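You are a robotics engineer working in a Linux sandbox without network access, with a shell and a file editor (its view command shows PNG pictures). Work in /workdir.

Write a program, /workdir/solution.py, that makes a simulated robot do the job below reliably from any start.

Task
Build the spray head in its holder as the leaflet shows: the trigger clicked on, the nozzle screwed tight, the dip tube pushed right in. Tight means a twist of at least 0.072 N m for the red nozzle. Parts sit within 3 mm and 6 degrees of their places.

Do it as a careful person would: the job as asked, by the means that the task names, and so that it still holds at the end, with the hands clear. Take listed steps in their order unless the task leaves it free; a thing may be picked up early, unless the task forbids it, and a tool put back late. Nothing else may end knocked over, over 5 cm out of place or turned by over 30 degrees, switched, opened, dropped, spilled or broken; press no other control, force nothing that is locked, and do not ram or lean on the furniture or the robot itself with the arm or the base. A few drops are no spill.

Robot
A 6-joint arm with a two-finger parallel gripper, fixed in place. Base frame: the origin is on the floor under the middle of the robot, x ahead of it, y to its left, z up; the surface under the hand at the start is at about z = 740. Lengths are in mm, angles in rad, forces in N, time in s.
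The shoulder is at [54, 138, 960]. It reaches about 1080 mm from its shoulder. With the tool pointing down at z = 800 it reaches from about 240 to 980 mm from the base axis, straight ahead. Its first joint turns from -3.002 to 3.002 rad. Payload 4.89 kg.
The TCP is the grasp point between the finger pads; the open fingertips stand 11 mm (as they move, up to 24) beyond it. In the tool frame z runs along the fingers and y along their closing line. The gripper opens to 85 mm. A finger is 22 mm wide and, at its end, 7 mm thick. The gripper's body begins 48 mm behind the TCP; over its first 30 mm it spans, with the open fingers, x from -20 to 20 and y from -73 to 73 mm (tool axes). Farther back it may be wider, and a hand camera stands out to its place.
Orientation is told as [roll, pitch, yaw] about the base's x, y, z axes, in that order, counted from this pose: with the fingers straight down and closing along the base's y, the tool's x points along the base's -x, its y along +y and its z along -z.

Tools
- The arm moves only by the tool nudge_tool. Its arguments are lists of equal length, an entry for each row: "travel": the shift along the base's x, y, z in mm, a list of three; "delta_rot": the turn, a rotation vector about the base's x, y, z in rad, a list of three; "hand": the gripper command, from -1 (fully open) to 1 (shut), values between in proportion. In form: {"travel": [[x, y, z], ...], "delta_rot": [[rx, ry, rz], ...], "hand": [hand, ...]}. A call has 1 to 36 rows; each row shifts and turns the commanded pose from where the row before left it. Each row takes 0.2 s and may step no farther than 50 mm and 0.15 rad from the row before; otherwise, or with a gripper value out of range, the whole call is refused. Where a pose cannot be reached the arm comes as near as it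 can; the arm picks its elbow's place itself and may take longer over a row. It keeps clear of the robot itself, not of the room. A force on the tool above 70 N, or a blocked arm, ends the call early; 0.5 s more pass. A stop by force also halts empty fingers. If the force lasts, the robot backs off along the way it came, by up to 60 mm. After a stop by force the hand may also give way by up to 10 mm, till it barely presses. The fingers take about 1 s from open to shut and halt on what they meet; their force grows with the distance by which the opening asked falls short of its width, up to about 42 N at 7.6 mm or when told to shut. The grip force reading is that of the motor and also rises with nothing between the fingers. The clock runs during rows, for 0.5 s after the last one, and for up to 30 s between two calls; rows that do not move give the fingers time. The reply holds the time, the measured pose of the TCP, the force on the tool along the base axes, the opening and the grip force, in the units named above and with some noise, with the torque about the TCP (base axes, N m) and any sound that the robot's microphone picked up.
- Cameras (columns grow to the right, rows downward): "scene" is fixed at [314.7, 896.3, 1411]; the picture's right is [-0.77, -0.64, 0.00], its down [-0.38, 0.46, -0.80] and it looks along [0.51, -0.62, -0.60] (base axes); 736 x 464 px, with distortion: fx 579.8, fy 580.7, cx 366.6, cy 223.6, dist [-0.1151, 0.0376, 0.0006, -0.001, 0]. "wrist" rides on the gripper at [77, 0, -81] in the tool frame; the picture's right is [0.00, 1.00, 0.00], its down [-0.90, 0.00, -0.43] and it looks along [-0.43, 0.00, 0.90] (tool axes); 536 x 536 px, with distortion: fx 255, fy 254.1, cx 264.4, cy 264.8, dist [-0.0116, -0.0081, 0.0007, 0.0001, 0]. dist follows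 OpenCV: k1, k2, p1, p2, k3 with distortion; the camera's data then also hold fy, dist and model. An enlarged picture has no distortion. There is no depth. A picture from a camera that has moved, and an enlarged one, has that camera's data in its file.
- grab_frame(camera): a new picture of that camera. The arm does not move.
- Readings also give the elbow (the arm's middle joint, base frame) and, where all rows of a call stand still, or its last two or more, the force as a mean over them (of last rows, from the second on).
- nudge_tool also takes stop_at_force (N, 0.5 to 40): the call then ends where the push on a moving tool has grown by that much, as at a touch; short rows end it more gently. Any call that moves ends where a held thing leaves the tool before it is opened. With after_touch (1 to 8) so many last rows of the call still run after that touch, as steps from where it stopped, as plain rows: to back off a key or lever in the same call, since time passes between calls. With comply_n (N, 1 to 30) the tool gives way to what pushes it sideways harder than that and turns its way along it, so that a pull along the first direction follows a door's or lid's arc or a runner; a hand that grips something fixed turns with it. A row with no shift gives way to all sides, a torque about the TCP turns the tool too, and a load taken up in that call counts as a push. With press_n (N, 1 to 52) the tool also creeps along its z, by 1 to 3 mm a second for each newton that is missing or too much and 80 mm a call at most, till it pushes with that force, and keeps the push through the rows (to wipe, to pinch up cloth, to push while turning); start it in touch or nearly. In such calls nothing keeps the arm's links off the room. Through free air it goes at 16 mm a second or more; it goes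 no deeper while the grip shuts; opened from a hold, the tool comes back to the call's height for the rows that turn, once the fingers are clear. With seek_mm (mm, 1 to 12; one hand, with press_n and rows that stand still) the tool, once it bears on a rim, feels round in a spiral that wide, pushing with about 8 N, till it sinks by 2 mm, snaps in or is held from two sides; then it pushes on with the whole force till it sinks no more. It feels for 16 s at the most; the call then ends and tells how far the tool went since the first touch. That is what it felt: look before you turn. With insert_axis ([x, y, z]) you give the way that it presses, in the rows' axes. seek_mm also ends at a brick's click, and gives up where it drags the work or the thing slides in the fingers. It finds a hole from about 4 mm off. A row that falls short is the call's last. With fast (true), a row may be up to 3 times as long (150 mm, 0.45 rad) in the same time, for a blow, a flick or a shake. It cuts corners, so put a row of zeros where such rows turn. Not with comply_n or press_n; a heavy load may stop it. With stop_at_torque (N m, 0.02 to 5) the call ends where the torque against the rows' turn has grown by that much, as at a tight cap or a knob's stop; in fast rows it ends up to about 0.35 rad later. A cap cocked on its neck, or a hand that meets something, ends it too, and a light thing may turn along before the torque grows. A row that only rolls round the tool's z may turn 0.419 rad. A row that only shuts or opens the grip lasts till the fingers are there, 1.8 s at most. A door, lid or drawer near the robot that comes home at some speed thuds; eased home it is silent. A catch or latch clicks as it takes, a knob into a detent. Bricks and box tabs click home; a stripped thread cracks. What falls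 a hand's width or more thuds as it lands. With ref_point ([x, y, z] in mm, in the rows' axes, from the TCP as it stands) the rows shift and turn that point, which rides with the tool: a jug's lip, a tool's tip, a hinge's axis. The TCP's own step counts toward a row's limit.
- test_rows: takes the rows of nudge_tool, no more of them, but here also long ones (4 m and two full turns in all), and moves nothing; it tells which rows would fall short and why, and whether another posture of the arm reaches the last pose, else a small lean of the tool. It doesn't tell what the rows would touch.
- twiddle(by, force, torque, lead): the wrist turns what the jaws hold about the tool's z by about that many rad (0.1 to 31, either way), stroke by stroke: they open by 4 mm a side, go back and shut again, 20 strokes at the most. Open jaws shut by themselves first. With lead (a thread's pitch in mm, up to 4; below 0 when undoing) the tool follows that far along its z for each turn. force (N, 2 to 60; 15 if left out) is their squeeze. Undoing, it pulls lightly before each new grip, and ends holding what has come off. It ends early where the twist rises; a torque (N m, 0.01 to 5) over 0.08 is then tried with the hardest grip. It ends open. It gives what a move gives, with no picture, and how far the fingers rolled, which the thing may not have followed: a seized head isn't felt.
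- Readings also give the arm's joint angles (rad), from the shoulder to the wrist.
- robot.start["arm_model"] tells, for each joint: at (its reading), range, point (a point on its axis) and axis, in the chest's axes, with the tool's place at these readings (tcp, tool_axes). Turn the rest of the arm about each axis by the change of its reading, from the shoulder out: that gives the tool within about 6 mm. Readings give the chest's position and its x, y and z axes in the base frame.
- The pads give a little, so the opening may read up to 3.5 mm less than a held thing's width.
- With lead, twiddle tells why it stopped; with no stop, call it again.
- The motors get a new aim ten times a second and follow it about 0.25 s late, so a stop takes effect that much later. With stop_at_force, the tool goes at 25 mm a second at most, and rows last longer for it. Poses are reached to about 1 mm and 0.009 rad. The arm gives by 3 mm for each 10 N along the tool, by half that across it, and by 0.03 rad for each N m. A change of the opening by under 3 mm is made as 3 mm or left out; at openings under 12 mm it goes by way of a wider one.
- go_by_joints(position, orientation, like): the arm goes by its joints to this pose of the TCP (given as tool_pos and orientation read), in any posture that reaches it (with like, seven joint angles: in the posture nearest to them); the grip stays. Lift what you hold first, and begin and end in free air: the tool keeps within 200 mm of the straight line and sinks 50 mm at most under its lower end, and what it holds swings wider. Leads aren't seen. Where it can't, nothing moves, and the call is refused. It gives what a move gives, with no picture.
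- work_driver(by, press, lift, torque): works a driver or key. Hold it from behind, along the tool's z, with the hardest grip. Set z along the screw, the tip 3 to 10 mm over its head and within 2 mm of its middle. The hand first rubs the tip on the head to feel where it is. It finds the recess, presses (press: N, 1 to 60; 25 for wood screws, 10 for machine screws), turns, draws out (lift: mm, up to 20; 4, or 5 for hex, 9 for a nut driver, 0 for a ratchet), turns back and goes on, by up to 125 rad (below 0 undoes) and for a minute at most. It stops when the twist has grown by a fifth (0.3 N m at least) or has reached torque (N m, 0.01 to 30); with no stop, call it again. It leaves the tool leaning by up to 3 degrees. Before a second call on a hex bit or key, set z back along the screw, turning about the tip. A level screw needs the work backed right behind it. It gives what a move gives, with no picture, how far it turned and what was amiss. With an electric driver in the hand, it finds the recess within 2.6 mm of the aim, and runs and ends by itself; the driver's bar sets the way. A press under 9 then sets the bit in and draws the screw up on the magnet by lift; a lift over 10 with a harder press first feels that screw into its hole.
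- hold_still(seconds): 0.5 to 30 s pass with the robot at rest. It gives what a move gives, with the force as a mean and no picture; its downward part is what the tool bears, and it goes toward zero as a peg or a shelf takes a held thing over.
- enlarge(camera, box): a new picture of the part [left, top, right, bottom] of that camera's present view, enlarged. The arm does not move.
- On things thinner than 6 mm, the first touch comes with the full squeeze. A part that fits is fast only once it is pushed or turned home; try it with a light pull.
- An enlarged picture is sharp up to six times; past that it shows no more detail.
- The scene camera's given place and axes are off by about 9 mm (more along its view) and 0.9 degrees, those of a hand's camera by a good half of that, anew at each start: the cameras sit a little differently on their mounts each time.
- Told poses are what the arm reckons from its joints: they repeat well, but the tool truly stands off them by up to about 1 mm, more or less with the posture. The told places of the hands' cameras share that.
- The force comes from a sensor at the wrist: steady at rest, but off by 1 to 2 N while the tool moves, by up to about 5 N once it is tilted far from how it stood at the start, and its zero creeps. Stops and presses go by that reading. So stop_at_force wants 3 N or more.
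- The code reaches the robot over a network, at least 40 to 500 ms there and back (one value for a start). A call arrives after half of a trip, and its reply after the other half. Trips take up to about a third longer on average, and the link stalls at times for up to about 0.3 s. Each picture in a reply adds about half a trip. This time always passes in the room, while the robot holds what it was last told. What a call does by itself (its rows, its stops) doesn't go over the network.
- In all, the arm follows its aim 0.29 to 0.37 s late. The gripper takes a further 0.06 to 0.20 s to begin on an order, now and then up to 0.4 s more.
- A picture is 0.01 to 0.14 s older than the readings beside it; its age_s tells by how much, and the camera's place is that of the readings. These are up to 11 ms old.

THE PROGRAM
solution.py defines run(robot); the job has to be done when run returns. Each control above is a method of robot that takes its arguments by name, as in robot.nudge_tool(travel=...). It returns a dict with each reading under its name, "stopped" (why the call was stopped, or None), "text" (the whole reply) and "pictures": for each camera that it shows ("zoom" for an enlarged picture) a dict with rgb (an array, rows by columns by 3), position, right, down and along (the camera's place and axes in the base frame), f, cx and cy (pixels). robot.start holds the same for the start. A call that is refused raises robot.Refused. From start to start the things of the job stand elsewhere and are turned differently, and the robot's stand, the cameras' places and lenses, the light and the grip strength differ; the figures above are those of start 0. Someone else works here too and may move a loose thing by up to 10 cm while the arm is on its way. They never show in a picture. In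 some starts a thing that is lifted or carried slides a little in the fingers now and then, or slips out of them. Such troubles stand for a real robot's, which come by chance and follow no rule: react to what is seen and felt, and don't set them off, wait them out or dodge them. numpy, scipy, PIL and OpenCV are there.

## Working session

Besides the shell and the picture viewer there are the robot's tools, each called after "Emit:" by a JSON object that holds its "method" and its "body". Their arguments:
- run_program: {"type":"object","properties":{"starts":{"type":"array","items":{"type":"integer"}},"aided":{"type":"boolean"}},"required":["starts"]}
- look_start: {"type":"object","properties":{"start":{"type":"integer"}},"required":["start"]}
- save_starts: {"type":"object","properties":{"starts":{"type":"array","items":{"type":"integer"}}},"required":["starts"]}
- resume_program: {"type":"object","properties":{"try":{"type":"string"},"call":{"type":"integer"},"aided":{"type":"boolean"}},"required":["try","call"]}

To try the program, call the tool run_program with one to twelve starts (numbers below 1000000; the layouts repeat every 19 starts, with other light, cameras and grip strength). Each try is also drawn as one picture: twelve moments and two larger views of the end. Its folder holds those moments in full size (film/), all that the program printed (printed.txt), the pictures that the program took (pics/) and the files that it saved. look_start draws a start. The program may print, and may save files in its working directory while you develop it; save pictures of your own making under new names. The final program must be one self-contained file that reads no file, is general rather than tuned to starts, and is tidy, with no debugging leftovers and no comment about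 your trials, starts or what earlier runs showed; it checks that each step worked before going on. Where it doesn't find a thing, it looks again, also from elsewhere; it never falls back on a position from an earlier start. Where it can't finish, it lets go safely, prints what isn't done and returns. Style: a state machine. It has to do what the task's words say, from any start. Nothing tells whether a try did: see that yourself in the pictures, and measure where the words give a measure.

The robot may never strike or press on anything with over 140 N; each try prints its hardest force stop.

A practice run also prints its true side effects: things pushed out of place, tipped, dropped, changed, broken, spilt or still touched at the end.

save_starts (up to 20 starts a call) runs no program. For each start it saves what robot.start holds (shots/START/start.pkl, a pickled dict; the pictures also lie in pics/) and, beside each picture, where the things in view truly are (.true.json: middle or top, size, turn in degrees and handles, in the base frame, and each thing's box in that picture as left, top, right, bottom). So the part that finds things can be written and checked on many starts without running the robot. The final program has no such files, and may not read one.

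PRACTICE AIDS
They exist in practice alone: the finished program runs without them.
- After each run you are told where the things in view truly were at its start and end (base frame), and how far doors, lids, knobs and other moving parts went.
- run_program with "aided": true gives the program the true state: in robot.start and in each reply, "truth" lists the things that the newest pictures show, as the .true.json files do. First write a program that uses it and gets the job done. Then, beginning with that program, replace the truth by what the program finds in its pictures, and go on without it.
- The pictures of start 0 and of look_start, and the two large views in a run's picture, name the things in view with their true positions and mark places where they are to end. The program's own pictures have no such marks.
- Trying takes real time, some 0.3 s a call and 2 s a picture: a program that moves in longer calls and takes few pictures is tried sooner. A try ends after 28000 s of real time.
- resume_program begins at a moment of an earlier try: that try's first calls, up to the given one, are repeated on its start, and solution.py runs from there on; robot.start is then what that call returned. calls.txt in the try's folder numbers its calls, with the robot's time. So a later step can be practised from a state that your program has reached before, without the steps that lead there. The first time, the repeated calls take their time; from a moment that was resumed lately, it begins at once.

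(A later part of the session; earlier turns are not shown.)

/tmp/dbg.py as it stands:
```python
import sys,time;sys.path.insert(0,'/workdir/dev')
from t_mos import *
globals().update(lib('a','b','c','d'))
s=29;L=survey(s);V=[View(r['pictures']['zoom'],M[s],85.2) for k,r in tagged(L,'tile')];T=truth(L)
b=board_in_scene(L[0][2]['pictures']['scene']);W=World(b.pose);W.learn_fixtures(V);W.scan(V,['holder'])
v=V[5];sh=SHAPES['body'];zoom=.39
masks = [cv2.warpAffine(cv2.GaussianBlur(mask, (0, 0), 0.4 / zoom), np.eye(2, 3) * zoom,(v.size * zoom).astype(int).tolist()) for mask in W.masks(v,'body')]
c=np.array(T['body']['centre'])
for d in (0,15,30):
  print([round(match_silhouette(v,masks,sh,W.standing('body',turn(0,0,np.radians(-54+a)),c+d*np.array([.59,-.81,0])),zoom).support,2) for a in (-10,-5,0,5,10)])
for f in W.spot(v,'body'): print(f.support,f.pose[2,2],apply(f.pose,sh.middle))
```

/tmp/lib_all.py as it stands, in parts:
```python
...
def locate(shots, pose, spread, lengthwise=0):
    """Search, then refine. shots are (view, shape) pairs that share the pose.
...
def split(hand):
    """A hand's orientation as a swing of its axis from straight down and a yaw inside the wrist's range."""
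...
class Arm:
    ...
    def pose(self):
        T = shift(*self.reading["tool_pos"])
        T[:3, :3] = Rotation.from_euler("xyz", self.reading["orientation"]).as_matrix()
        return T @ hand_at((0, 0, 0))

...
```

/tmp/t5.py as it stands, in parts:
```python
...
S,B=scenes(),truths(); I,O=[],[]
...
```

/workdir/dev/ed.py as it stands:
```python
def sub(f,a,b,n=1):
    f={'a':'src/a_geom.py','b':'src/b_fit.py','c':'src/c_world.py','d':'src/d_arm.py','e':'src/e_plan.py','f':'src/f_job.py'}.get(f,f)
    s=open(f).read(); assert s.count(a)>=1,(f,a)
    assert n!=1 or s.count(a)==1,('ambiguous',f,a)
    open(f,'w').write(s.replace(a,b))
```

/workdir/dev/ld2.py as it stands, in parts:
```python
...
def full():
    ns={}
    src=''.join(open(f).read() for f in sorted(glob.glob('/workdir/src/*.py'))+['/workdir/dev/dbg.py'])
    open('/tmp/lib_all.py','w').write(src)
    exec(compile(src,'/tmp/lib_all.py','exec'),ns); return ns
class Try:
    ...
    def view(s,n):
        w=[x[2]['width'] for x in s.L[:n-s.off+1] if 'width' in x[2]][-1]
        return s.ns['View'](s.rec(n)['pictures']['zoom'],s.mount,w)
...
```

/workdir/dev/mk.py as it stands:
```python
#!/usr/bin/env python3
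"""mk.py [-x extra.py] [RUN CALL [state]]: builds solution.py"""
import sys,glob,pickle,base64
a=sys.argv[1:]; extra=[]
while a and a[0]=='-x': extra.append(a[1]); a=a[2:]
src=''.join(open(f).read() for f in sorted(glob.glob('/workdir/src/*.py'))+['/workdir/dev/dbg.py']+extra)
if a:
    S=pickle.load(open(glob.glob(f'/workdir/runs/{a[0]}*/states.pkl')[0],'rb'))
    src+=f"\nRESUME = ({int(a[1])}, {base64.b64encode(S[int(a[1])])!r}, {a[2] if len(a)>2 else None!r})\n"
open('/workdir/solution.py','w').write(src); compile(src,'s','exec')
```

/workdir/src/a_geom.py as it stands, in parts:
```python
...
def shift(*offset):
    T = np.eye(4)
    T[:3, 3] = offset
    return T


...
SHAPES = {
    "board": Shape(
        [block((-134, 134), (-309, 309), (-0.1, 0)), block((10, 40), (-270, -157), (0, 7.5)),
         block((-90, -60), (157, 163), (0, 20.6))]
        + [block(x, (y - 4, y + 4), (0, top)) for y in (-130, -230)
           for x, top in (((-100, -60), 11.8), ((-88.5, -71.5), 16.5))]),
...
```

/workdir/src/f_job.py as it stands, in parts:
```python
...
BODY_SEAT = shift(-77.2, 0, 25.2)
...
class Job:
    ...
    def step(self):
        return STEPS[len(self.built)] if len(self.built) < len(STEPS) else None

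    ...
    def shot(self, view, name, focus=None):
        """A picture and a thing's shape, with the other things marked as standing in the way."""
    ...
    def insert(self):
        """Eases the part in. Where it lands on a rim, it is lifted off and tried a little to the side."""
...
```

View /tmp/a.png

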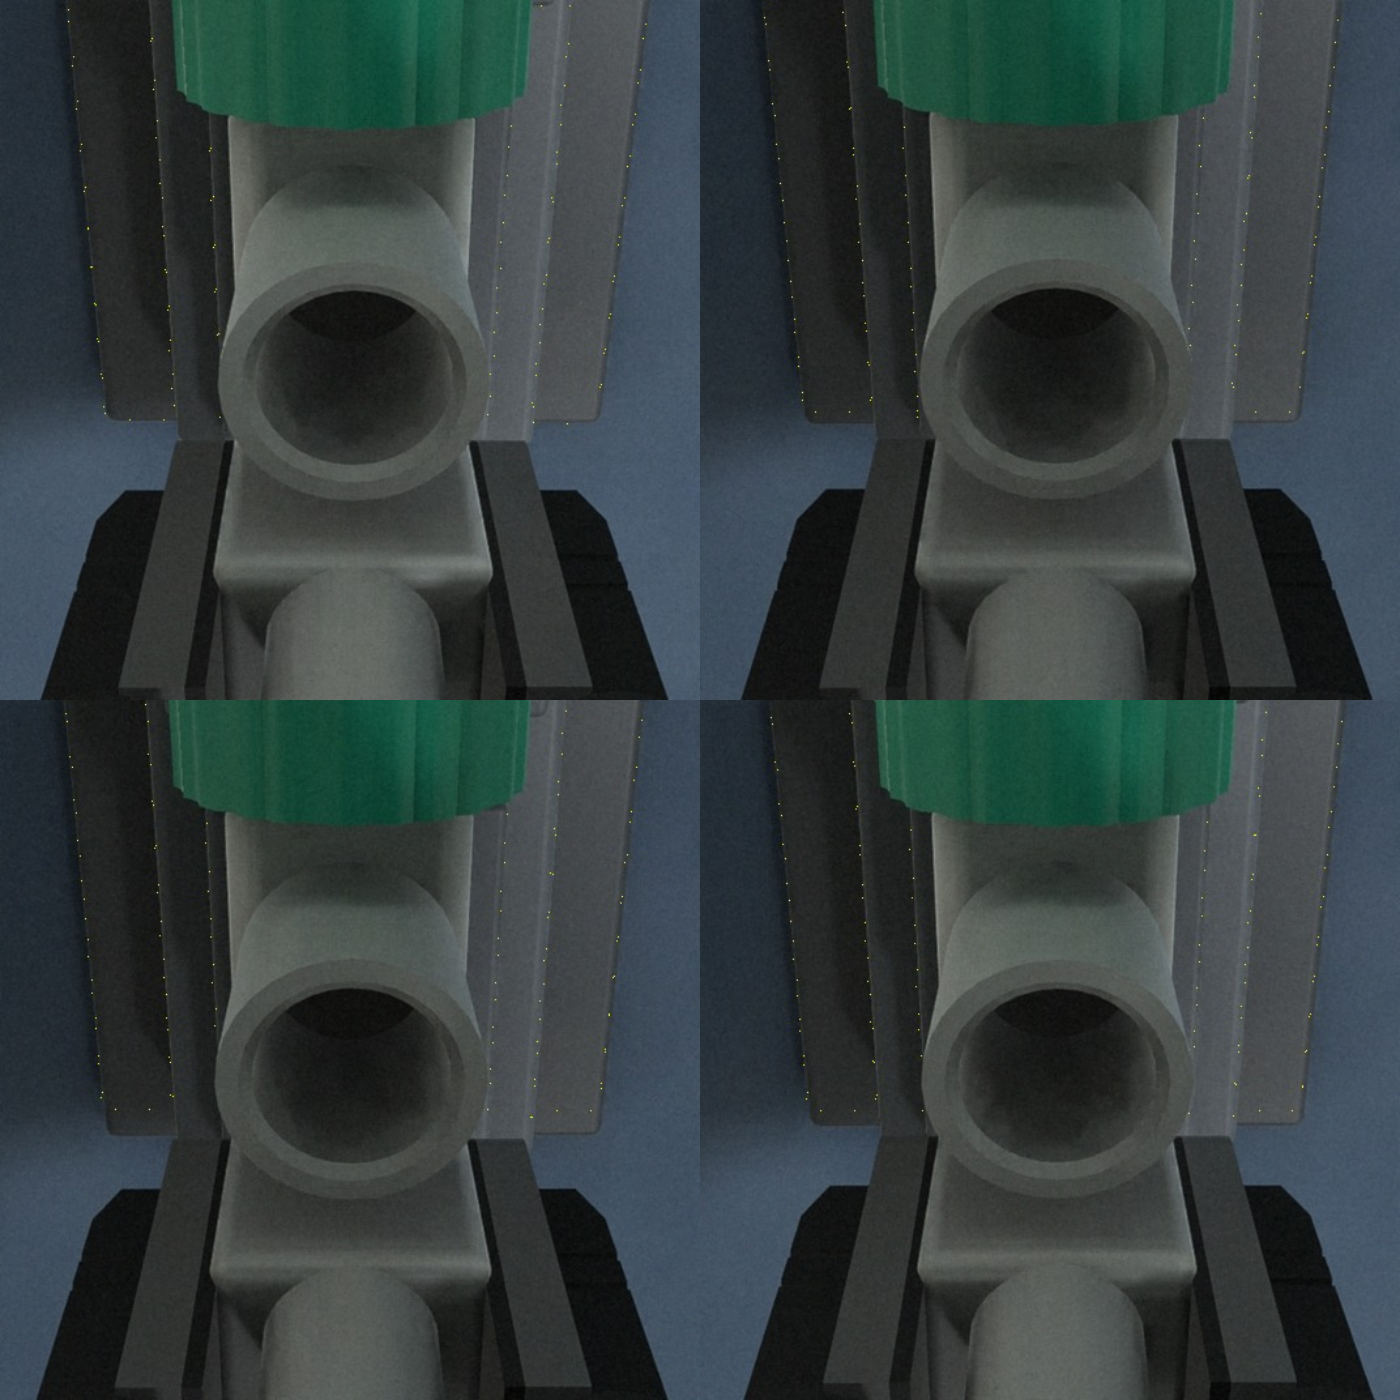

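```bash
cd /workdir && grep -n "\.ends" src/*.py; cat > dev/t_hold.py <<'E'
import sys,time,glob,os; sys.path.insert(0,'/workdir/dev')
from ld2 import *
ns=full(); globals().update(ns)
old=SHAPES['holder']; new=copy(old); new.ends=[((-105,y,4),12) for y in (-32,32)]
for d in sorted(glob.glob(sys.argv[1])):
    T=Try(ns,os.path.basename(d))
    for st,s in T.S.items():
        if pickle.loads(s)[0]!='carry': continue
        job=T.job(st)
        if job.step.part!='body': continue
        n=st+1; pose=job.world.poses['holder']
        nxt=min(k for k in T.S if k>st); job.held=T.job(nxt).held
        if job.held is None: continue
        while n<=nxt:
            k=n-T.off
            if T.L[k][0]=='enlarge' and T.L[k-1][0]=='enlarge':
                v=job.shot(T.view(n),'holder')[0]; out=[]
                for shape in (old,new):
                    r=[]
                    for dx in (-1.2,0,1.2):
                        f=locate([(v,shape)],pose@shift(dx,0,0),(2,2,0,0,0,0.02))
                        r.append([*(inv(pose@BODY_SEAT)@f.pose@BODY_SEAT)[:2,3],f.support])
                    r=np.array(r); out.append(f'x {r[:,0].round(1)} y {r[:,1].round(1)} s {r[:,2].min():.2f}')
                print(d[-3:],n,' | '.join(out),flush=True)
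            n+=1
E
(python3 dev/t_hold.py 'runs/050_*' > /tmp/o1 2>&1 &  python3 dev/t_hold.py 'runs/048_*' > /tmp/o2 2>&1; wait); cat /tmp/o1 /tmp/o2
```

```text
src/a_geom.py:125:        self.solids, self.rings, self.ends = solids, rings, list(ends)
src/b_fit.py:90:        for middle, radius in [self.focus] if self.focus else [(shape.middle, shape.radius)] + shape.ends:
src/b_fit.py:198:    if not (lengthwise and shots[0][1].ends):
src/e_plan.py:258:        targets = apply(world.poses[name], [end for end, _ in shape.ends] or [shape.middle])
src/f_job.py:212:                 for middle, radius in shape.ends or [(shape.middle, shape.radius)]]
src/f_job.py:219:        fit = slid if shape.ends or slid.support > firm.support + doubt else firm
259 47 x [1.6 1.5 1.5] y [-0.1 -0.1 -0.3] s 0.69 | x [1.9 1.9 1.9] y [-0.3 -0.3 -0.3] s 0.86
259 50 x [0.7 0.7 0.7] y [-0.1 -0.1 -0.1] s 0.78 | x [1.5 1.5 1.5] y [-0.1 -0.1 -0.1] s 0.73
260 46 x [-0.4 -0.4 -0.1] y [0.2 0.2 0.2] s 0.78 | x [-0.5 -0.5 -0.5] y [0.2 0.2 0.2] s 0.77
261 68 x [0.5 0.4 0.4] y [-0.2 -0.2 -0.2] s 0.78 | x [0.5 0.5 0.5] y [-0.2 -0.2 -0.2] s 0.79
262 45 x [-0.7 -0.6 -0.6] y [-0.5 -0.5 -0.5] s 0.76 | x [-0.4 -0.4 -0.4] y [-0.7 -0.7 -0.7] s 0.80
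262 48 x [-0.8 -0.7  3. ] y [-0.4 -0.4 -0.5] s 0.71 | x [-0.7 -0.7 -0.7] y [-0.4 -0.4 -0.4] s 0.81
262 51 x [-3.6 -0.8  3.8] y [-0.2 -0.3 -0.3] s 0.70 | x [-0.7 -0.7 -0.7] y [-0.3 -0.3 -0.3] s 0.82
263 45 x [0.5 0.5 0.5] y [0.1 0.1 0.1] s 0.75 | x [0.9 0.9 0.9] y [0.1 0.1 0.1] s 0.73
263 48 x [0.7 0.7 0.7] y [0.4 0.4 0.4] s 0.79 | x [0.7 0.7 0.7] y [0.4 0.4 0.4] s 0.73
264 48 x [-0.2 -0.2 -0.2] y [-0.5 -0.5 -0.5] s 0.78 | x [-0.1 -0.1 -0.1] y [-0.5 -0.5 -0.4] s 0.80
265 45 x [0.2 0.2 0.4] y [0.6 0.7 0.5] s 0.70 | x [0.2 0.2 0.2] y [0.6 0.6 0.5] s 0.77
266 46 x [0.6 0.6 0.7] y [0. 0. 0.] s 0.76 | x [1.5 1.5 1.5] y [-0. -0. -0.] s 0.65
267 45 x [1.1 1.  1.1] y [0.5 0.4 0.5] s 0.79 | x [1.1 1.1 1.1] y [0.6 0.6 0.6] s 0.81
268 45 x [0.6 0.6 0.6] y [0.4 0.4 0.4] s 0.73 | x [0.6 0.6 0.6] y [0.5 0.5 0.5] s 0.82
269 45 x [0.1 0.1 0. ] y [-0.1 -0.1 -0.1] s 0.84 | x [0.1 0.1 0.1] y [-0.1 -0.1 -0.1] s 0.80
270 45 x [-0.1 -0.1 -0.1] y [-0.5 -0.5 -0.5] s 0.71 | x [-0.1 -0.1 -0.1] y [-0.5 -0.5 -0.5] s 0.72
247 46 x [0.7 0.7 0.7] y [0.4 0.4 0.4] s 0.77 | x [1.1 1.  1. ] y [0.3 0.3 0.3] s 0.70
248 45 x [0.8 0.8 0.7] y [-0.4 -0.4 -0.4] s 0.79 | x [0.6 0.6 0.6] y [-0.3 -0.3 -0.3] s 0.82
249 45 x [0.6 0.6 0.7] y [0.2 0.2 0.2] s 0.76 | x [0.6 0.6 0.6] y [0.2 0.2 0.2] s 0.74
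250 45 x [-0.4 -0.4 -0.4] y [-0.1 -0.1 -0.1] s 0.87 | x [-0.3 -0.3 -0.3] y [-0.1 -0.1 -0.1] s 0.85
251 58 x [0.1 0.1 0.1] y [0.4 0.3 0.3] s 0.72 | x [0.1 0.1 0.1] y [0.3 0.3 0.3] s 0.73
252 45 x [0.9 0.9 0.9] y [-0.3 -0.3 -0.3] s 0.91 | x [0.9 0.9 0.9] y [-0.3 -0.3 -0.3] s 0.92
253 47 x [0.9 0.9 0.9] y [0.8 0.6 0.8] s 0.76 | x [0.9 0.9 0.9] y [0.8 0.7 0.7] s 0.71
253 50 x [1.1 1.1 1.1] y [0.6 0.5 0.6] s 0.75 | x [1.1 1.1 1.1] y [0.6 0.5 0.6] s 0.74
254 69 x [-1.2 -1.2 -1.2] y [0.1 0.1 0.1] s 0.80 | x [-1.2 -1.2 -1.2] y [0.1 0.1 0.1] s 0.84
254 72 x [-1.1 -1.1 -1. ] y [0.2 0.2 0.2] s 0.76 | x [-1.1 -1.1 -1.1] y [0.2 0.2 0.2] s 0.83
255 47 x [0.2 0.2 0.2] y [-0.4 -0.4 -0.4] s 0.86 | x [0.2 0.2 0.2] y [-0.3 -0.3 -0.3] s 0.79
256 47 x [0.5 0.5 0.5] y [-0.8 -0.8 -0.8] s 0.78 | x [0.6 0.6 0.6] y [-0.5 -0.5 -0.5] s 0.79
257 45 x [0.7 0.7 0.7] y [0.2 0.2 0.2] s 0.87 | x [0.8 0.8 0.8] y [0.2 0.2 0.2] s 0.84
258 45 x [0.4 1.  0.5] y [0.1 0.1 0.1] s 0.95 | x [0. 0. 0.] y [0.1 0.1 0.1] s 0.96
```

```bash
cd /workdir && sed -i 's/new.ends=\[.*$/new.ends=[((-105,0,4),42)]/; s/for shape in (old,new)/for shape in (new,)/' dev/t_hold.py && (python3 dev/t_hold.py 'runs/050_*' > /tmp/o1 2>&1 &  python3 dev/t_hold.py 'runs/048_*' > /tmp/o2 2>&1; wait); cat /tmp/o1 /tmp/o2; grep -h -A12 "STATE insert body" runs/050_*/debug.txt runs/048_*/debug.txt | grep "insert .* out\|AFTER body" | cut -c1-100
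```

```text
259 47 x [0.7 0.8 0.7] y [ 0.1  0.  -0.1] s 0.77
259 50 x [0.7 0.7 0.7] y [-0.1 -0.1 -0.1] s 0.72
260 46 x [-0.2 -0.4 -0.1] y [0.3 0.3 0.4] s 0.79
261 68 x [0.4 0.4 0.4] y [-0.2 -0.2 -0.2] s 0.81
262 45 x [-0.4 -0.4 -0.4] y [-0.7 -0.7 -0.7] s 0.79
262 48 x [-0.4 -0.4 -0.7] y [-0.6 -0.6 -0.5] s 0.75
262 51 x [-0.8 -0.8 -0.7] y [-0.4 -0.4 -0.4] s 0.73
263 45 x [0.9 0.9 0.9] y [-0.  0.  0.] s 0.72
263 48 x [0.7 0.7 0.7] y [0.3 0.3 0.3] s 0.75
264 48 x [-0.1 -0.1 -0.1] y [-0.5 -0.5 -0.5] s 0.75
265 45 x [0.2 0.2 0.2] y [0.7 0.7 0.7] s 0.77
266 46 x [0.7 0.6 0.7] y [0.1 0.  0.1] s 0.74
267 45 x [1.1 1.1 1. ] y [0.5 0.5 0.5] s 0.83
268 45 x [0.7 0.7 0.7] y [0.5 0.5 0.5] s 0.74
269 45 x [0. 0. 0.] y [-0.1 -0.1 -0.1] s 0.81
270 45 x [-0.1 -0.1 -0.1] y [-0.4 -0.3 -0.4] s 0.71
247 46 x [0.7 0.7 0.7] y [0.7 0.7 0.7] s 0.81
248 45 x [0.5 0.5 0.6] y [-0.3 -0.4 -0.4] s 0.78
249 45 x [0.6 0.6 0.6] y [0.3 0.3 0.3] s 0.71
250 45 x [-0.4 -0.4 -0.4] y [-0.1 -0.1 -0.1] s 0.82
251 58 x [0.1 0.1 0.1] y [0.5 0.5 0.5] s 0.76
252 45 x [0.9 0.9 0.9] y [-0.3 -0.3 -0.3] s 0.87
253 47 x [0.9 0.9 0.9] y [0.8 0.8 0.8] s 0.71
253 50 x [1.1 1.1 1.1] y [0.6 0.6 0.6] s 0.74
254 69 x [-1.2 -1.2 -0.9] y [0.1 0.1 0.1] s 0.80
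254 72 x [-1.1 -1.1 -1.1] y [0.2 0.2 0.2] s 0.77
255 47 x [0.2 0.2 0.2] y [-0.3 -0.3 -0.3] s 0.80
256 47 x [0.5 0.5 0.5] y [-0.7 -0.7 -0.7] s 0.78
257 45 x [0.7 0.7 0.7] y [0.2 0.2 0.2] s 0.83
258 45 x [0.4 0.3 0.3] y [0.1 0.1 0.1] s 0.98
[55] insert 0.4 0 0 out 4.879 [-1.8  2.3 -0.1]
[61] insert 1.2 0 0 out 4.835 [-0.8  1.2 -0.1]
[67] insert -0.4 0 0 out -0.439 [-0.4  0.5 -0.5]
[50] insert 0.4 0 0 out -0.945 [0.  0.3 0.8]
[59] AFTER body 0.863 0.733 [-0.29  0.45] [-0.21] 0.01 False 0.536  
[71] insert 0.4 0 0 out -1.045 [ 0.  -0.5  1.9]
[80] AFTER body 0.832 0.727 [-0.4 -0.9] [-0.51] 0.004 False 0.988  
[56] insert 0.4 0 0 out 5.22 [ 0.4 -0.2  0.7]
[62] insert 1.2 0 0 out 5.142 [-0.4  0.3  2.6]
[68] insert -0.4 0 0 out 5.181 [-0.2  0.4  2.8]
[132] insert 0.4 0 0 out 0.153 [0.  0.3 0.4]
[141] AFTER body 0.867 0.733 [ 0.09 -0.2 ] [0.42] 0.004 False 0.22  
[52] insert 0.4 0 0 out -0.579 [ 0.  -0.3  0.6]
[61] AFTER body 0.83 0.705 [-0.47  1.15] [0.31] 0.006 False 1.56  
[52] insert 0.4 0 0 out -0.198 [ 0.  -0.6  1. ]
[61] AFTER body 0.845 0.741 [-0.06 -0.75] [0.41] 0.003 False 0.754  
[49] insert 0.4 0 0 out -1.08 [0.8 0.9 0.5]
[58] AFTER body 0.845 0.735 [0.16 0.78] [-0.28] 0.003 False 0.796  
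[50] insert 0.4 0 0 out -0.346 [ 0.  -1.   1.4]
[59] AFTER body 0.841 0.717 [0.58 0.29] [-0.11] 0.003 False 0.781  
[49] insert 0.4 0 0 out -0.727 [-0.1 -0.3  1.3]
[58] AFTER body 0.863 0.758 [-0.24 -0.29] [-0.07] 0.005 False 0.532  
[49] insert 0.4 0 0 out -1.189 [ 0.4 -0.5  0.5]
[58] AFTER body 0.833 0.74 [-0.15  0.08] [-0.26] 0.004 False 0.288  
[49] insert 0.4 0 0 out -0.804 [ 0.9 -3.3  1.8]
[58] AFTER body 0.8 0.71 [-0.12 -0.26] [-0.33] 0.006 False 0.475  
[51] insert 0.4 0 0 out -1.005 [-0.6 -0.6  2.8]
[60] AFTER body 0.784 0.736 [-0.27 -0.15] [0.03] 0.001 False 0.323  
[51] insert 0.4 0 0 out 5.497 [-0.2  2.1  1.9]
[57] insert 1.2 0 0 out 5.421 [0.3 1.9 2. ]
[62] insert -0.4 0 0 out -0.536 [1.  1.4 1.5]
[49] insert 0.4 0 0 out -0.374 [-0.2  0.  -0.1]
[58] AFTER body 0.826 0.748 [-0.35  0.65] [-0.04] 0.003 False  
[49] insert 0.4 0 0 out -1.201 [-0.1 -0.4  0.5]
[58] AFTER body 0.797 0.738 [0.33 0.19] [-0.55] 0.002 False  
[50] insert 0.4 0 0 out -1.499 [-0.5 -0.4  2. ]
[59] AFTER body 0.896 0.742 [-0.29  0.25] [-0.71] 0.003 False  
[64] insert 0.4 0 0 out -0.22 [0.5 4.9 0.6]
[73] AFTER body 0.774 0.716 [-0.44 -0.02] [-0.08] 0.002 False  
[49] insert 0.4 0 0 out -1.044 [0.1 0.  0.9]
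[58] AFTER body 0.859 0.746 [ 0.17 -0.83] [0.1] 0.004 False  
[54] insert 0.4 0 0 out -0.207 [0.6 0.3 0.5]
[63] AFTER body 0.723 0.681 [-0.2   0.15] [0.97] 0.006 False  
[77] insert 0.4 0 0 out 11.116 [0.4 0.  1.1]
[83] insert 1.2 0 0 out 1.177 [ 0.1 -0.3  0.4]
[92] AFTER body 0.769 0.711 [ 0.27 -0.85] [0.91] 0.006 False  
[51] insert 0.4 0 0 out -0.945 [0.  0.  0.8]
[60] AFTER body 0.856 0.727 [ 0.37 -0.81] [-0.11] 0.007 False  
[51] insert 0.4 0 0 out -0.917 [ 0.5 -0.7  0.6]
[60] AFTER body 0.826 0.727 [-0.25 -0.96] [0.26] 0.002 False  
[49] insert 0.4 0 0 out -0.945 [0.8 0.  0.5]
[58] AFTER body 0.742 0.717 [-0.37  0.04] [-0.33] 0.003 False  
[50] insert 0.4 0 0 out 4.603 [ 0.6 -0.4  1.1]
[56] insert 1.2 0 0 out 4.49 [ 2.3 -0.8  1.6]
[62] insert -0.4 0 0 out 4.188 [-0.2 -0.2  1.4]
```

```bash
cd /workdir && cat > /tmp/e.py <<'E'
import sys; sys.path.insert(0,'/workdir/dev')
from ed import sub
sub('a','''(3.5, 36)], (70, 80))[:, [1, 0, 2]])),''','''(3.5, 36)], (70, 80))[:, [1, 0, 2]]),
        ends=[((-105, 0, 4), 42)]),''')
E
python3 /tmp/e.py; grep -n -B42 -A32 "setback:" runs/050_start264/debug.txt | cut -c1-190; grep -n -B8 -A10 "setback:" runs/050_start269/debug.txt | cut -c1-170
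```

```text
95-[146] STATE inspect piston t=264 cpu=51
96-[153] base 0.734 [-0.11 -1.13 -0.  ] -0.001
97-[153] AFTER piston 0.961 0.712 [ 0.28 -0.25] [0.05] 0.002 False 0.378  
98-[153] STATE find trigger t=274 cpu=53
99-[160]   examine ['0.52(0.92/0.9/2)', '0.00(0.45/-1.0/1)', '-0.14(0.36/-1.0/-0)', '-0.10(0.38/0.8/-1)', '-0.36(0.34/0.8/-3)', '0.52(0.92/0.9/2)', '0.52(0.92/0.9/2)']
100-[160] study trigger 0.92 [671.4  510.85 749.31] x->64.4 z[0.15  0.323 0.934] middle [682.12 533.4  755.85] 
101-[160] STATE plan trigger t=283 cpu=58
102-[160] plan True 4 1.797 28.7 [668.65 505.38 779.48] x->-115.5 z[ 0.005  0.001 -1.   ] 1.936 [-16.46  -0.    26.01] x->-180.0 z[ 0.359  0.    -0.933]
103-[160] STATE pick trigger t=283 cpu=58
104-[163] confirm trigger False 0.77 [ 0.53  2.19 -0.  ] 0.002
105-[163] line up [ 0.54  2.19 -0.  ] [ 0. -0.  0.]
106-[165] confirm trigger False 0.71 [-0.23 -0.87 -0.  ] -0.0
107-[165] line up [-0.23 -0.87 -0.  ] [ 0. -0. -0.]
108-[169] gripped 22.8 of 23.2 short 0.0 standoff 23 [0.6 0.1 0.3] [-0.02, 0.07, 0.02]
109-[170] STATE carry trigger t=304 cpu=59
110-[171] in hand trigger 0.82 [ 0.05  0.06 -0.  ] [-0. -0. -0.]
111-[171] in hand trigger 0.85 [ 0.72  0.16 -0.64] [ 0.   -0.01  0.  ]
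112-[175] in hand trigger 0.69 [ 0.26  0.03 -0.  ] [-0. -0.  0.]
113-[175] in hand trigger 0.78 [ 0.68  0.02 -0.07] [-0.01 -0.02 -0.  ]
114-[176] confirm body True 0.95 [-0.27  0.19 -0.  ] -0.0
115-[176] line up [-0.1  -0.66  0.8 ] [ 0.02  0.   -0.  ]
116-[177] STATE insert trigger t=318 cpu=60
117-[179] insert 0 0 0 out -0.658 [-0.3  0.4 -0.2]
118-[179] STATE click_trigger trigger t=327 cpu=60
119-[180] press [ 0.2 -0.2 -1.4] 3.001 [-0.1  0.   2.8] [0.05, 0.04, -0.02] 22.8
120-[181] press [ 0.2 -0.1 -1.4] 5.201 [ 0.1 -0.2  5. ] [0.01, 0.07, -0.03] 22.8
121-[182] press [ 0.  -0.2 -1.4] 8.197 [0.3 1.1 8. ] [-0.02, 0.07, -0.01] 22.8
122-[183] press [ 0.2  0.  -1.5] 10.402 [-0.4 -0.3 10.2] [-0.11, 0.08, -0.03] 22.8
123-[184] press [ 0.1 -0.1 -1.6] 13.899 [-0.5  0.8 13.7] [-0.12, 0.07, -0.02] 22.8
124-[185] press [ 0.3  0.1 -1.6] 16.204 [-0.7 -0.9 16. ] [-0.17, 0.13, -0.04] 22.8
125-[186] press [ 0.3  0.1 -1.7] 19.6 [-0.5  0.3 19.4] [-0.19, 0.15, -0.05] 22.8
126-[187] press [ 0.4  0.1 -1.7] 21.5 [-0.7  0.4 21.3] [-0.22, 0.15, -0.04] 22.8
127-[188] press [ 0.5  0.1 -1.8] 25.102 [-1.3  0.1 24.9] [-0.26, 0.13, -0.02] 22.8
128-[189] press [ 0.7  0.2 -1.8] 28.903 [-1.4 -0.4 28.7] [-0.29, 0.19, -0.04] 22.8
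129-[190] press [ 0.6  0.3 -1.8] 30.504 [-0.4 -1.1 30.3] [-0.38, 0.15, -0.01] 22.8
130-[191] press [ 1.1  0.6 -1.6] 34.205 [-1.8 -0.8 34. ] [-0.39, 0.18, -0.02] 22.8
131-[192] STATE release trigger t=341 cpu=60
132-[194] STATE inspect trigger t=346 cpu=60
133-[201] base 0.859 [-0.05 -0.33 -0.  ] 0.007
134-[201] AFTER trigger 0.829 0.613 [-2.5  -0.77] [1.05] 0.008 False 2.653  
135-[207] base 0.784 [ 0.12  0.11 -0.  ] 0.001
136-[207] AFTER trigger 0.82 0.64 [-2.39 -0.67] [0.61] 0.007 False 2.506  
137:[207] setback: the trigger is not home
138-[207] STATE plan trigger t=366 cpu=64
139-[207] plan True 0 2.79 28.7 [739.2  445.05 849.21] x->89.1 z[ 0.004  0.011 -1.   ] 3.099 [-8.    0.   27.58] x->-180.0 z[ 0.  0. -1.]
140-[207] STATE pick trigger t=366 cpu=64
141-[210] confirm trigger False 0.84 [-0.5  -0.94 -0.  ] -0.003
142-[210] line up [-0.48 -0.94 -0.  ] [-0.  0. -0.]
143-[214] gripped 22.8 of 23.2 short 0.0 standoff 31 [-0.2  0.   0.4] [-0.01, -0.02, 0.02]
144-[216] STATE carry trigger t=388 cpu=65
145-[217] in hand trigger 0.79 [ 0.55 -0.02 -0.  ] [0.01 0.   0.  ]
146-[217] in hand trigger 0.77 [0.46 0.02 0.02] [ 0.02 -0.    0.  ]
147-[220] in hand trigger 0.9 [-0.05  0.01 -0.  ] [-0. -0. -0.]
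148-[220] in hand trigger 0.84 [ 0.55 -0.04 -0.57] [0. 0. 0.]
149-[221] confirm body True 0.91 [-0.07 -0.35 -0.  ] 0.0
150-[221] line up [-0.  -0.3  0. ] [ 0.  0. -0.]
151-[222] STATE insert trigger t=394 cpu=65
152-[225] insert 0 0 0 out 0.914 [ 0.4 -0.3  0.9]
153-[225] STATE click_trigger trigger t=404 cpu=65
154-[226] press [ 0.1  0.  -0.2] 2.901 [-0.1 -0.5  3.8] [0.09, 0.07, 0.01] 22.8
155-[227] press [ 0.2  0.1 -0.3] 4.701 [-0.2 -0.6  5.6] [0.09, 0.12, 0.01] 22.8
156-[228] press [ 0.2 -0.2 -0.4] 8.498 [0.  0.7 9.4] [0.06, 0.12, 0.01] 22.8
157-[229] press [ 0.7 -0.2 -0.4] 10.502 [-0.6 -0.7 11.4] [0.04, 0.2, 0.0] 22.8
158-[230] press [ 0.7 -0.4 -0.5] 13.598 [-0.8  0.6 14.5] [0.04, 0.17, 0.0] 22.8
159-[231] press [ 0.8  0.  -0.5] 15.504 [-0.1 -1.6 16.4] [0.02, 0.2, 0.01] 22.8
160-[232]   TEXT heard: snap
161-[232] press [ 0.6  0.2 -1.4] 17.798 [-1.2  0.9 18.7] [-0.01, 0.27, -0.01] 22.8
162-[233] STATE release trigger t=413 cpu=65
163-[235] STATE inspect trigger t=417 cpu=66
164-[242] base 0.848 [ 0.    0.06 -0.  ] -0.0
165-[242] AFTER trigger 0.793 0.605 [-0.05  0.05] [0.11] 0.004 True 0.121  
166-[242] STATE find pin t=428 cpu=67
167-[242] STATE search_head pin t=428 cpu=67
168-[248] perch pin 0  
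169-[248] STATE survey pin t=437 cpu=67
115-[188] AFTER piston 0.546 0.554 [0.54 0.46] [0.15] 0.021 False 0.945  
116-[188] STATE find trigger t=423 cpu=74
117-[195]   examine ['0.35(0.77/1.0/1)', '0.35(0.78/1.0/1)', '-0.00(0.44/1.0/0)', '-0.15(0.36/-0.8/-2)', '-0.33(0.50/-0.8/-5)', '0.35(0.77/1.0/1)', '0.36(0.78/1.0/1)']
118-[195] study trigger 0.776 [494.47 534.37 749.05] x->-90.1 z[0.02  0.007 1.   ] middle [494.74 513.48 764.2 ] 
119-[195] STATE plan trigger t=435 cpu=79
120-[195] plan True 0 5.802 32.2 [495.02 542.57 776.57] x->89.9 z[-0.02  -0.007 -1.   ] 3.073 [-8.    0.   27.58] x->180.0 z[ 0. -0. -1.]
121-[195] STATE pick trigger t=435 cpu=79
122-[198] confirm trigger False 0.15 [ 0.16 -3.25  0.  ] 0.017
123:[198] setback: the trigger has moved
124-[198] STATE recover trigger t=448 cpu=79
125-[200] STATE find trigger t=456 cpu=79
126-[203]   scan trigger ['0.95+0.91@[570. 535.]', '0.94+0.71@[571. 534.]', '0.86+0.80@[568. 534.]', '0.63+0.45@[571. 514.]', '0.59+0.46@[574. 513.]'] 
127-[208]   examine ['0.43(0.82/0.9/1)', '0.41(0.81/0.9/1)', '-0.01(0.46/-1.0/1)', '0.43(0.83/0.9/1)', '-0.72(0.41/-0.9/-8)', '0.42(0.82/0.9/1)', '0.42(0.82/0.9/1)']
128-[208] study trigger 0.829 [564.94 559.67 749.53] x->-77.6 z[ 0.082 -0.35   0.933] middle [570.37 535.28 755.96] 
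129-[208] STATE plan trigger t=471 cpu=84
130-[208] plan True 0 4.937 32.2 [565.61 557.3  778.14] x->102.4 z[-0.082  0.35  -0.933] 3.073 [-8.    0.   27.58] x->180.0 z[ 0. -0. -1.]
131-[208] STATE pick trigger t=471 cpu=84
132-[211] confirm trigger False 0.83 [ 0.15 -1.04 -0.  ] 0.0
133-[211] line up [ 0.16 -1.04 -0.  ] [-0. -0.  0.]
```

```bash
cd /workdir && python3 - <<'E'
import re,glob,numpy as np
for f in sorted(glob.glob('runs/04[2678]_*/debug.txt')+glob.glob('runs/050_*/debug.txt')):
    L=open(f).read().split('\n'); cur=None; part=None
    for l in L:
        m=re.match(r'\[\d+\] STATE (\w+) (\w*)',l)
        if m: st,part=m[1],m[2]; continue
        if part!='trigger': continue
        m=re.match(r'\[\d+\] plan True (\d+)',l)
        if m: cur=dict(g=m[1],conf=[],hand=[],ins=[],last=None,body=[])
        if not cur: continue
        m=re.match(r'\[\d+\] confirm trigger \w+ \S+ \[(.*?)\]',l)
        if m: cur['conf'].append(round(float(np.hypot(*list(map(float,m[1].split()))[:2])),1))
        m=re.match(r'\[\d+\] in hand trigger (\S+) \[(.*?)\] \[(.*?)\]',l)
        if m: v=list(map(float,m[2].split())); cur['hand'].append((float(m[1]),v[0],v[2],float(m[3].split()[1])))
        m=re.match(r'\[\d+\] insert .* out (\S+)',l)
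        if m: cur['ins'].append(round(float(m[1]),1))
        m=re.match(r'\[\d+\] press \[(.*?)\] (\S+)',l)
        if m and float(m[2])<12: cur['last']=float(m[1].split()[2])
        m=re.match(r'\[\d+\] AFTER trigger \S+ \S+ (\[.*?\]) (\[.*?\]) \S+ (\w+)',l)
        if m:
            print(f[5:17],'g',cur['g'],'conf',cur['conf'],'ins',cur['ins'],'contact',None if cur['last'] is None else round(cur['ins'][-1]+cur['last'],1),m[1],m[2],m[3],cur['hand'][-2:]); cur=None
E
```

```text
042_start212 g 0 conf [2.1, 0.2] ins [0.6] contact -0.9 [ 0.2  -0.07] [0.03] True [(0.85, -0.45, 0.0, 0.0), (0.85, 0.65, -0.86, 0.02)]
042_start213 g 0 conf [0.9] ins [11.3, 0.9] contact 0.4 [ 0.16 -0.39] [-0.53] True [(0.9, 0.02, 0.0, 0.0), (0.88, 0.12, -0.09, 0.0)]
042_start214 g 0 conf [2.1, 0.2] ins [25.7, 1.3] contact 0.8 [ 0.   -0.03] [-0.46] True [(0.85, 0.01, 0.0, -0.0), (0.86, -0.23, 0.26, 0.0)]
042_start215 g 0 conf [0.8] ins [1.2] contact 0.5 [-0.    0.03] [-0.26] True [(0.84, 0.06, 0.0, -0.0), (0.82, -0.03, 0.12, 0.01)]
042_start216 g 0 conf [2.0, 0.2] ins [9.8, 24.4, 0.9] contact -0.1 [0.19 0.05] [-0.04] True [(0.82, -0.07, -0.0, -0.0), (0.82, 0.59, -0.61, 0.01)]
042_start217 g 0 conf [0.8] ins [1.0] contact 0.2 [-0.1  -0.04] [-0.19] True [(0.81, 0.04, 0.0, 0.0), (0.85, -0.23, 0.41, 0.01)]
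042_start218 g 0 conf [1.5, 0.4] ins [11.1, 0.4] contact -0.2 [ 0.08 -0.22] [-0.31] True [(0.84, -0.06, 0.0, 0.0), (0.84, 0.28, -0.31, 0.01)]
042_start219 g 0 conf [1.7, 0.1] ins [8.9, -1.2] contact -1.6 [-2.47  0.17] [-1.48] False [(0.81, -0.05, 0.0, -0.0), (0.83, 1.22, -1.03, 0.02)]
042_start219 g 0 conf [0.5] ins [0.5] contact 0.1 [0.12 0.08] [-0.23] True [(0.89, -0.03, -0.0, 0.0), (0.89, 0.62, -0.59, 0.01)]
042_start221 g 0 conf [0.9] ins [0.9] contact 0.3 [0.02 0.25] [-0.19] True [(0.85, 0.2, 0.0, 0.0), (0.81, 0.54, -0.41, 0.02)]
042_start222 g 0 conf [1.5, 0.3] ins [1.3] contact 0.7 [-0.14  0.15] [0.05] True [(0.83, -0.26, -0.0, -0.0), (0.83, 0.18, 0.09, -0.03)]
042_start223 g 0 conf [1.5, 0.3] ins [-0.3] contact -0.7 [0.28 0.33] [-0.5] True [(0.82, 0.38, -0.0, -0.0), (0.85, 0.89, -0.64, -0.0)]
046_start220 g 4 conf [1.5, 1.1] ins [10.9, 0.3] contact -0.2 [ 0.17 -0.16] [0.82] False [(0.85, 0.01, -0.0, 0.0), (0.87, 0.31, -0.29, 0.0)]
046_start220 g 0 conf [1.3, 0.4] ins [0.8] contact 0.3 [-0.15 -0.27] [-0.18] True [(0.68, 0.05, 0.0, 0.0), (0.72, 0.46, -0.2, -0.02)]
046_start224 g 0 conf [1.9, 0.1] ins [0.4] contact -0.2 [0.15 0.14] [-0.27] True [(0.86, -0.07, 0.0, -0.0), (0.83, 0.55, -0.55, 0.01)]
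046_start225 g 0 conf [0.8] ins [10.3, 25.6, 1.2] contact 0.7 [0.36 0.04] [-0.12] True [(0.87, -0.03, -0.0, -0.0), (0.85, -0.06, -0.01, -0.0)]
046_start226 g 4 conf [1.7, 0.1] ins [-0.2] contact -1.0 [-2.86 -0.46] [0.72] False [(0.74, 0.89, -0.0, -0.0), (0.79, 0.96, -0.04, -0.01)]
046_start226 g 0 conf [0.8] ins [1.1] contact 0.7 [-0.09 -0.12] [-0.06] True [(0.9, -0.07, -0.0, -0.0), (0.84, 0.17, -0.3, -0.0)]
046_start227 g 0 conf [1.0] ins [1.6] contact 1.2 [ 0.05 -0.43] [-0.43] True [(0.81, -0.07, 0.0, 0.0), (0.77, 0.04, -0.25, 0.01)]
046_start228 g 0 conf [1.2] ins [1.8] contact 1.3 [0.13 0.22] [0.01] True [(0.91, 0.03, -0.0, -0.0), (0.92, -0.05, 0.13, -0.0)]
046_start229 g 0 conf [1.2, 0.2] ins [0.3] contact -0.2 [-0.18 -0.13] [-0.27] True [(0.85, -0.3, -0.0, 0.0), (0.87, 0.11, -0.47, 0.01)]
046_start230 g 0 conf [1.8, 0.3] ins [1.0] contact 0.5 [ 0.1  -0.03] [-0.36] True [(0.9, -0.03, 0.0, 0.0), (0.88, 0.13, -0.23, 0.01)]
046_start231 g 0 conf [1.0] ins [0.0] contact -0.3 [-0.05 -0.28] [-0.84] True [(0.86, -0.06, -0.0, -0.0), (0.89, 0.68, -0.64, 0.01)]
046_start232 g 0 conf [1.8, 0.2] ins [1.8] contact 1.1 [-0.08  0.17] [-0.22] True [(0.85, 0.17, 0.0, 0.0), (0.85, -0.17, 0.13, -0.02)]
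046_start233 g 0 conf [1.3, 0.2] ins [0.6] contact 0.1 [ 0.02 -0.13] [-0.23] True [(0.82, 0.48, -0.0, 0.0), (0.83, 1.1, -0.99, -0.01)]
046_start234 g 0 conf [0.5] ins [25.1, 25.2, 11.1, 11.1, 25.0, 25.3, 0.3] contact 0.1 [ 0.11 -0.21] [-0.04] True [(0.79, -0.08, -0.0, 0.0), (0.8, 0.08, -0.19, -0.01)]
047_start235 g 0 conf [0.8] ins [0.2] contact -0.3 [-0.08  0.07] [-1.04] True [(0.84, -0.31, -0.0, 0.0), (0.82, 0.07, -0.14, 0.01)]
047_start236 g 0 conf [0.7] ins [10.8, 0.3] contact -0.3 [ 0.07 -0.15] [-0.34] True [(0.85, 0.05, -0.0, 0.0), (0.89, 0.2, -0.32, -0.01)]
047_start237 g 0 conf [1.3, 0.2] ins [-0.0] contact -0.5 [0.19 0.15] [0.03] True [(0.82, 0.0, -0.0, -0.0), (0.85, 0.64, -0.66, 0.0)]
047_start238 g 0 conf [1.2] ins [-0.9] contact -1.4 [-3.04 -0.35] [-1.95] False [(0.85, 0.8, 0.0, 0.0), (0.84, 2.02, -0.98, 0.01)]
047_start238 g 0 conf [0.7] ins [1.1] contact 0.5 [0.28 0.07] [-0.65] True [(0.83, -0.07, 0.0, -0.0), (0.87, 0.15, -0.22, 0.0)]
047_start239 g 4 conf [2.7, 0.5] ins [0.6] contact 0.1 [ 0.09 -0.13] [-0.11] True [(0.87, -0.25, -0.0, 0.0), (0.89, -0.1, -0.16, -0.0)]
047_start240 g 0 conf [0.6] ins [0.9] contact 0.3 [-0.17  0.39] [0.13] True [(0.79, 0.14, 0.0, -0.0), (0.77, 0.87, -0.86, 0.02)]
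047_start241 g 0 conf [1.7, 0.2] ins [0.4] contact -0.1 [-0.15 -0.35] [-0.06] True [(0.54, -0.32, -0.0, 0.0), (0.74, 1.08, 2.78, 0.08)]
047_start242 g 0 conf [1.9, 0.1] ins [12.0, 1.1] contact 0.9 [0.13 0.35] [-0.1] True [(0.88, 0.04, 0.0, 0.0), (0.88, 0.21, -0.05, 0.01)]
047_start243 g 0 conf [2.0, 0.5] ins [11.7, 25.3, 1.0] contact 0.6 [0.04 0.14] [-0.55] True [(0.89, 0.01, 0.0, 0.0), (0.89, -0.21, 0.16, -0.0)]
047_start244 g 0 conf [1.3, 0.1] ins [1.0] contact 0.3 [0.07 0.13] [0.26] True [(0.85, 0.01, -0.0, 0.0), (0.87, 1.04, -0.47, -0.01)]
047_start245 g 0 conf [1.0] ins [0.0] contact -0.3 [0.17 0.06] [-0.1] True [(0.88, -0.04, -0.0, 0.0), (0.87, -0.23, 0.17, -0.0)]
047_start246 g 0 conf [1.1] ins [0.6] contact -0.5 [-0.23 -0.08] [-0.24] True [(0.92, 0.0, -0.0, -0.0), (0.89, 0.36, -0.33, 0.0)]
048_start247 g 0 conf [1.6, 0.2] ins [0.7] contact 0.1 [ 0.1  -0.01] [-0.04] True [(0.79, -0.64, -0.0, -0.0), (0.87, 0.53, -0.72, -0.0)]
048_start248 g 0 conf [0.9] ins [0.3] contact -0.1 [0.14 0.02] [-0.41] True [(0.87, -0.13, -0.0, -0.0), (0.9, 0.3, -0.62, 0.01)]
048_start249 g 0 conf [1.8, 0.3] ins [0.2] contact -1.5 [ 0.29 -0.06] [-0.25] True [(0.8, 0.13, -0.0, 0.0), (0.81, 1.37, -0.86, 0.03)]
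048_start250 g 0 conf [0.5] ins [11.7, 1.1] contact 0.7 [-0.1   0.22] [-0.72] True [(0.89, -0.0, -0.0, 0.0), (0.9, -0.07, -0.03, -0.01)]
048_start251 g 0 conf [2.5, 0.4] ins [1.6] contact 1.2 [-0.06  0.34] [-0.13] True [(0.79, 0.41, -0.0, -0.0), (0.87, 0.76, -0.61, -0.01)]
048_start252 g 0 conf [1.2, 0.5] ins [0.7] contact 0.0 [0.02 0.37] [-0.18] True [(0.84, -0.2, -0.0, 0.0), (0.95, 0.53, -0.3, -0.02)]
048_start253 g 0 conf [1.5, 0.3] ins [1.2] contact 0.7 [ 0.12 -0.22] [0.04] True [(0.82, 0.24, 0.0, -0.0), (0.86, 0.81, -0.7, 0.01)]
048_start254 g 0 conf [1.7, 0.2] ins [1.0] contact 0.6 [0.11 0.41] [-0.43] True [(0.74, -0.19, 0.0, 0.0), (0.71, -0.14, 0.06, 0.01)]
048_start255 g 0 conf [0.9] ins [11.7, 25.4, 1.0] contact 0.5 [-0.01  0.02] [-0.81] True [(0.83, -0.01, 0.0, -0.0), (0.85, -0.28, 0.41, 0.0)]
048_start256 g 0 conf [1.7, 0.2] ins [0.2] contact -0.3 [ 0.06 -0.03] [0.23] True [(0.8, 0.19, 0.0, 0.0), (0.83, 1.74, -0.57, -0.03)]
048_start257 g 0 conf [1.4, 0.4] ins [0.9] contact 0.1 [ 0.13 -0.02] [-0.05] True [(0.85, -0.12, -0.0, 0.0), (0.86, 0.17, -0.53, -0.01)]
048_start258 g 4 conf [1.2] ins [0.3] contact -0.4 [0.13 0.21] [0.11] True [(0.82, -0.14, -0.0, 0.0), (0.9, -0.51, 0.04, -0.01)]
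050_start259 g 0 conf [2.6, 0.5] ins [0.3] contact -0.2 [-0.02  0.16] [0.41] True [(0.9, 0.17, 0.0, -0.0), (0.84, 0.61, -0.73, 0.02)]
050_start260 g 0 conf [0.9] ins [11.0, 0.2] contact -0.4 [-0.1   0.75] [-0.82] True [(0.89, -0.23, -0.0, 0.0), (0.86, 0.74, -0.07, -0.02)]
050_start261 g 0 conf [2.2, 0.4] ins [25.8, 25.8, 0.8] contact 0.5 [0.01 0.1 ] [-0.31] True [(0.87, -0.02, 0.0, 0.0), (0.89, 0.06, -0.06, 0.0)]
050_start262 g 0 conf [2.5, 0.1] ins [10.9, 0.2] contact -0.3 [-0.15  0.52] [-0.45] True [(0.83, 0.09, 0.0, -0.0), (0.81, -0.11, 0.16, -0.0)]
050_start263 g 0 conf [1.3, 0.2] ins [11.7, 1.0] contact 0.5 [ 0.33 -0.04] [-0.18] True [(0.87, 0.12, 0.0, 0.0), (0.87, -0.2, 0.29, -0.0)]
050_start264 g 4 conf [2.3, 0.9] ins [-0.7] contact -2.2 [-2.5  -0.77] [1.05] False [(0.69, 0.26, -0.0, -0.0), (0.78, 0.68, -0.07, -0.02)]
050_start264 g 0 conf [1.1] ins [0.9] contact 0.5 [-0.05  0.05] [0.11] True [(0.9, -0.05, -0.0, -0.0), (0.84, 0.55, -0.57, 0.0)]
050_start265 g 0 conf [0.7] ins [0.9] contact -0.1 [ 0.05 -0.05] [0.11] True [(0.88, 0.13, -0.0, -0.0), (0.89, 0.69, -0.77, 0.02)]
050_start266 g 0 conf [2.0, 0.2] ins [0.9] contact 0.4 [0.12 0.04] [-0.01] True [(0.82, -0.37, -0.0, 0.0), (0.86, 0.47, -0.22, -0.02)]
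050_start267 g 0 conf [1.4, 0.6] ins [0.8] contact 0.4 [-0.04  0.39] [0.09] True [(0.81, -0.56, -0.0, -0.0), (0.87, 0.12, -0.46, 0.01)]
050_start268 g 0 conf [2.1, 0.6] ins [1.2] contact 0.7 [ 0.06 -0.31] [-0.37] True [(0.85, 0.03, 0.0, -0.0), (0.89, -0.47, 0.46, -0.0)]
050_start269 g 0 conf [1.1] ins [0.9] contact -0.1 [-0.21 -0.12] [-0.54] True [(0.76, -0.19, 0.0, 0.0), (0.79, -0.46, 0.36, 0.01)]
050_start270 g 0 conf [0.9] ins [1.3] contact 0.6 [ 0.14 -0.2 ] [-0.93] True [(0.88, 0.08, -0.0, 0.0), (0.91, 0.15, -0.28, -0.02)]
```

```bash
cd /workdir && python3 dev/mk.py
```

```text
(no output)
```

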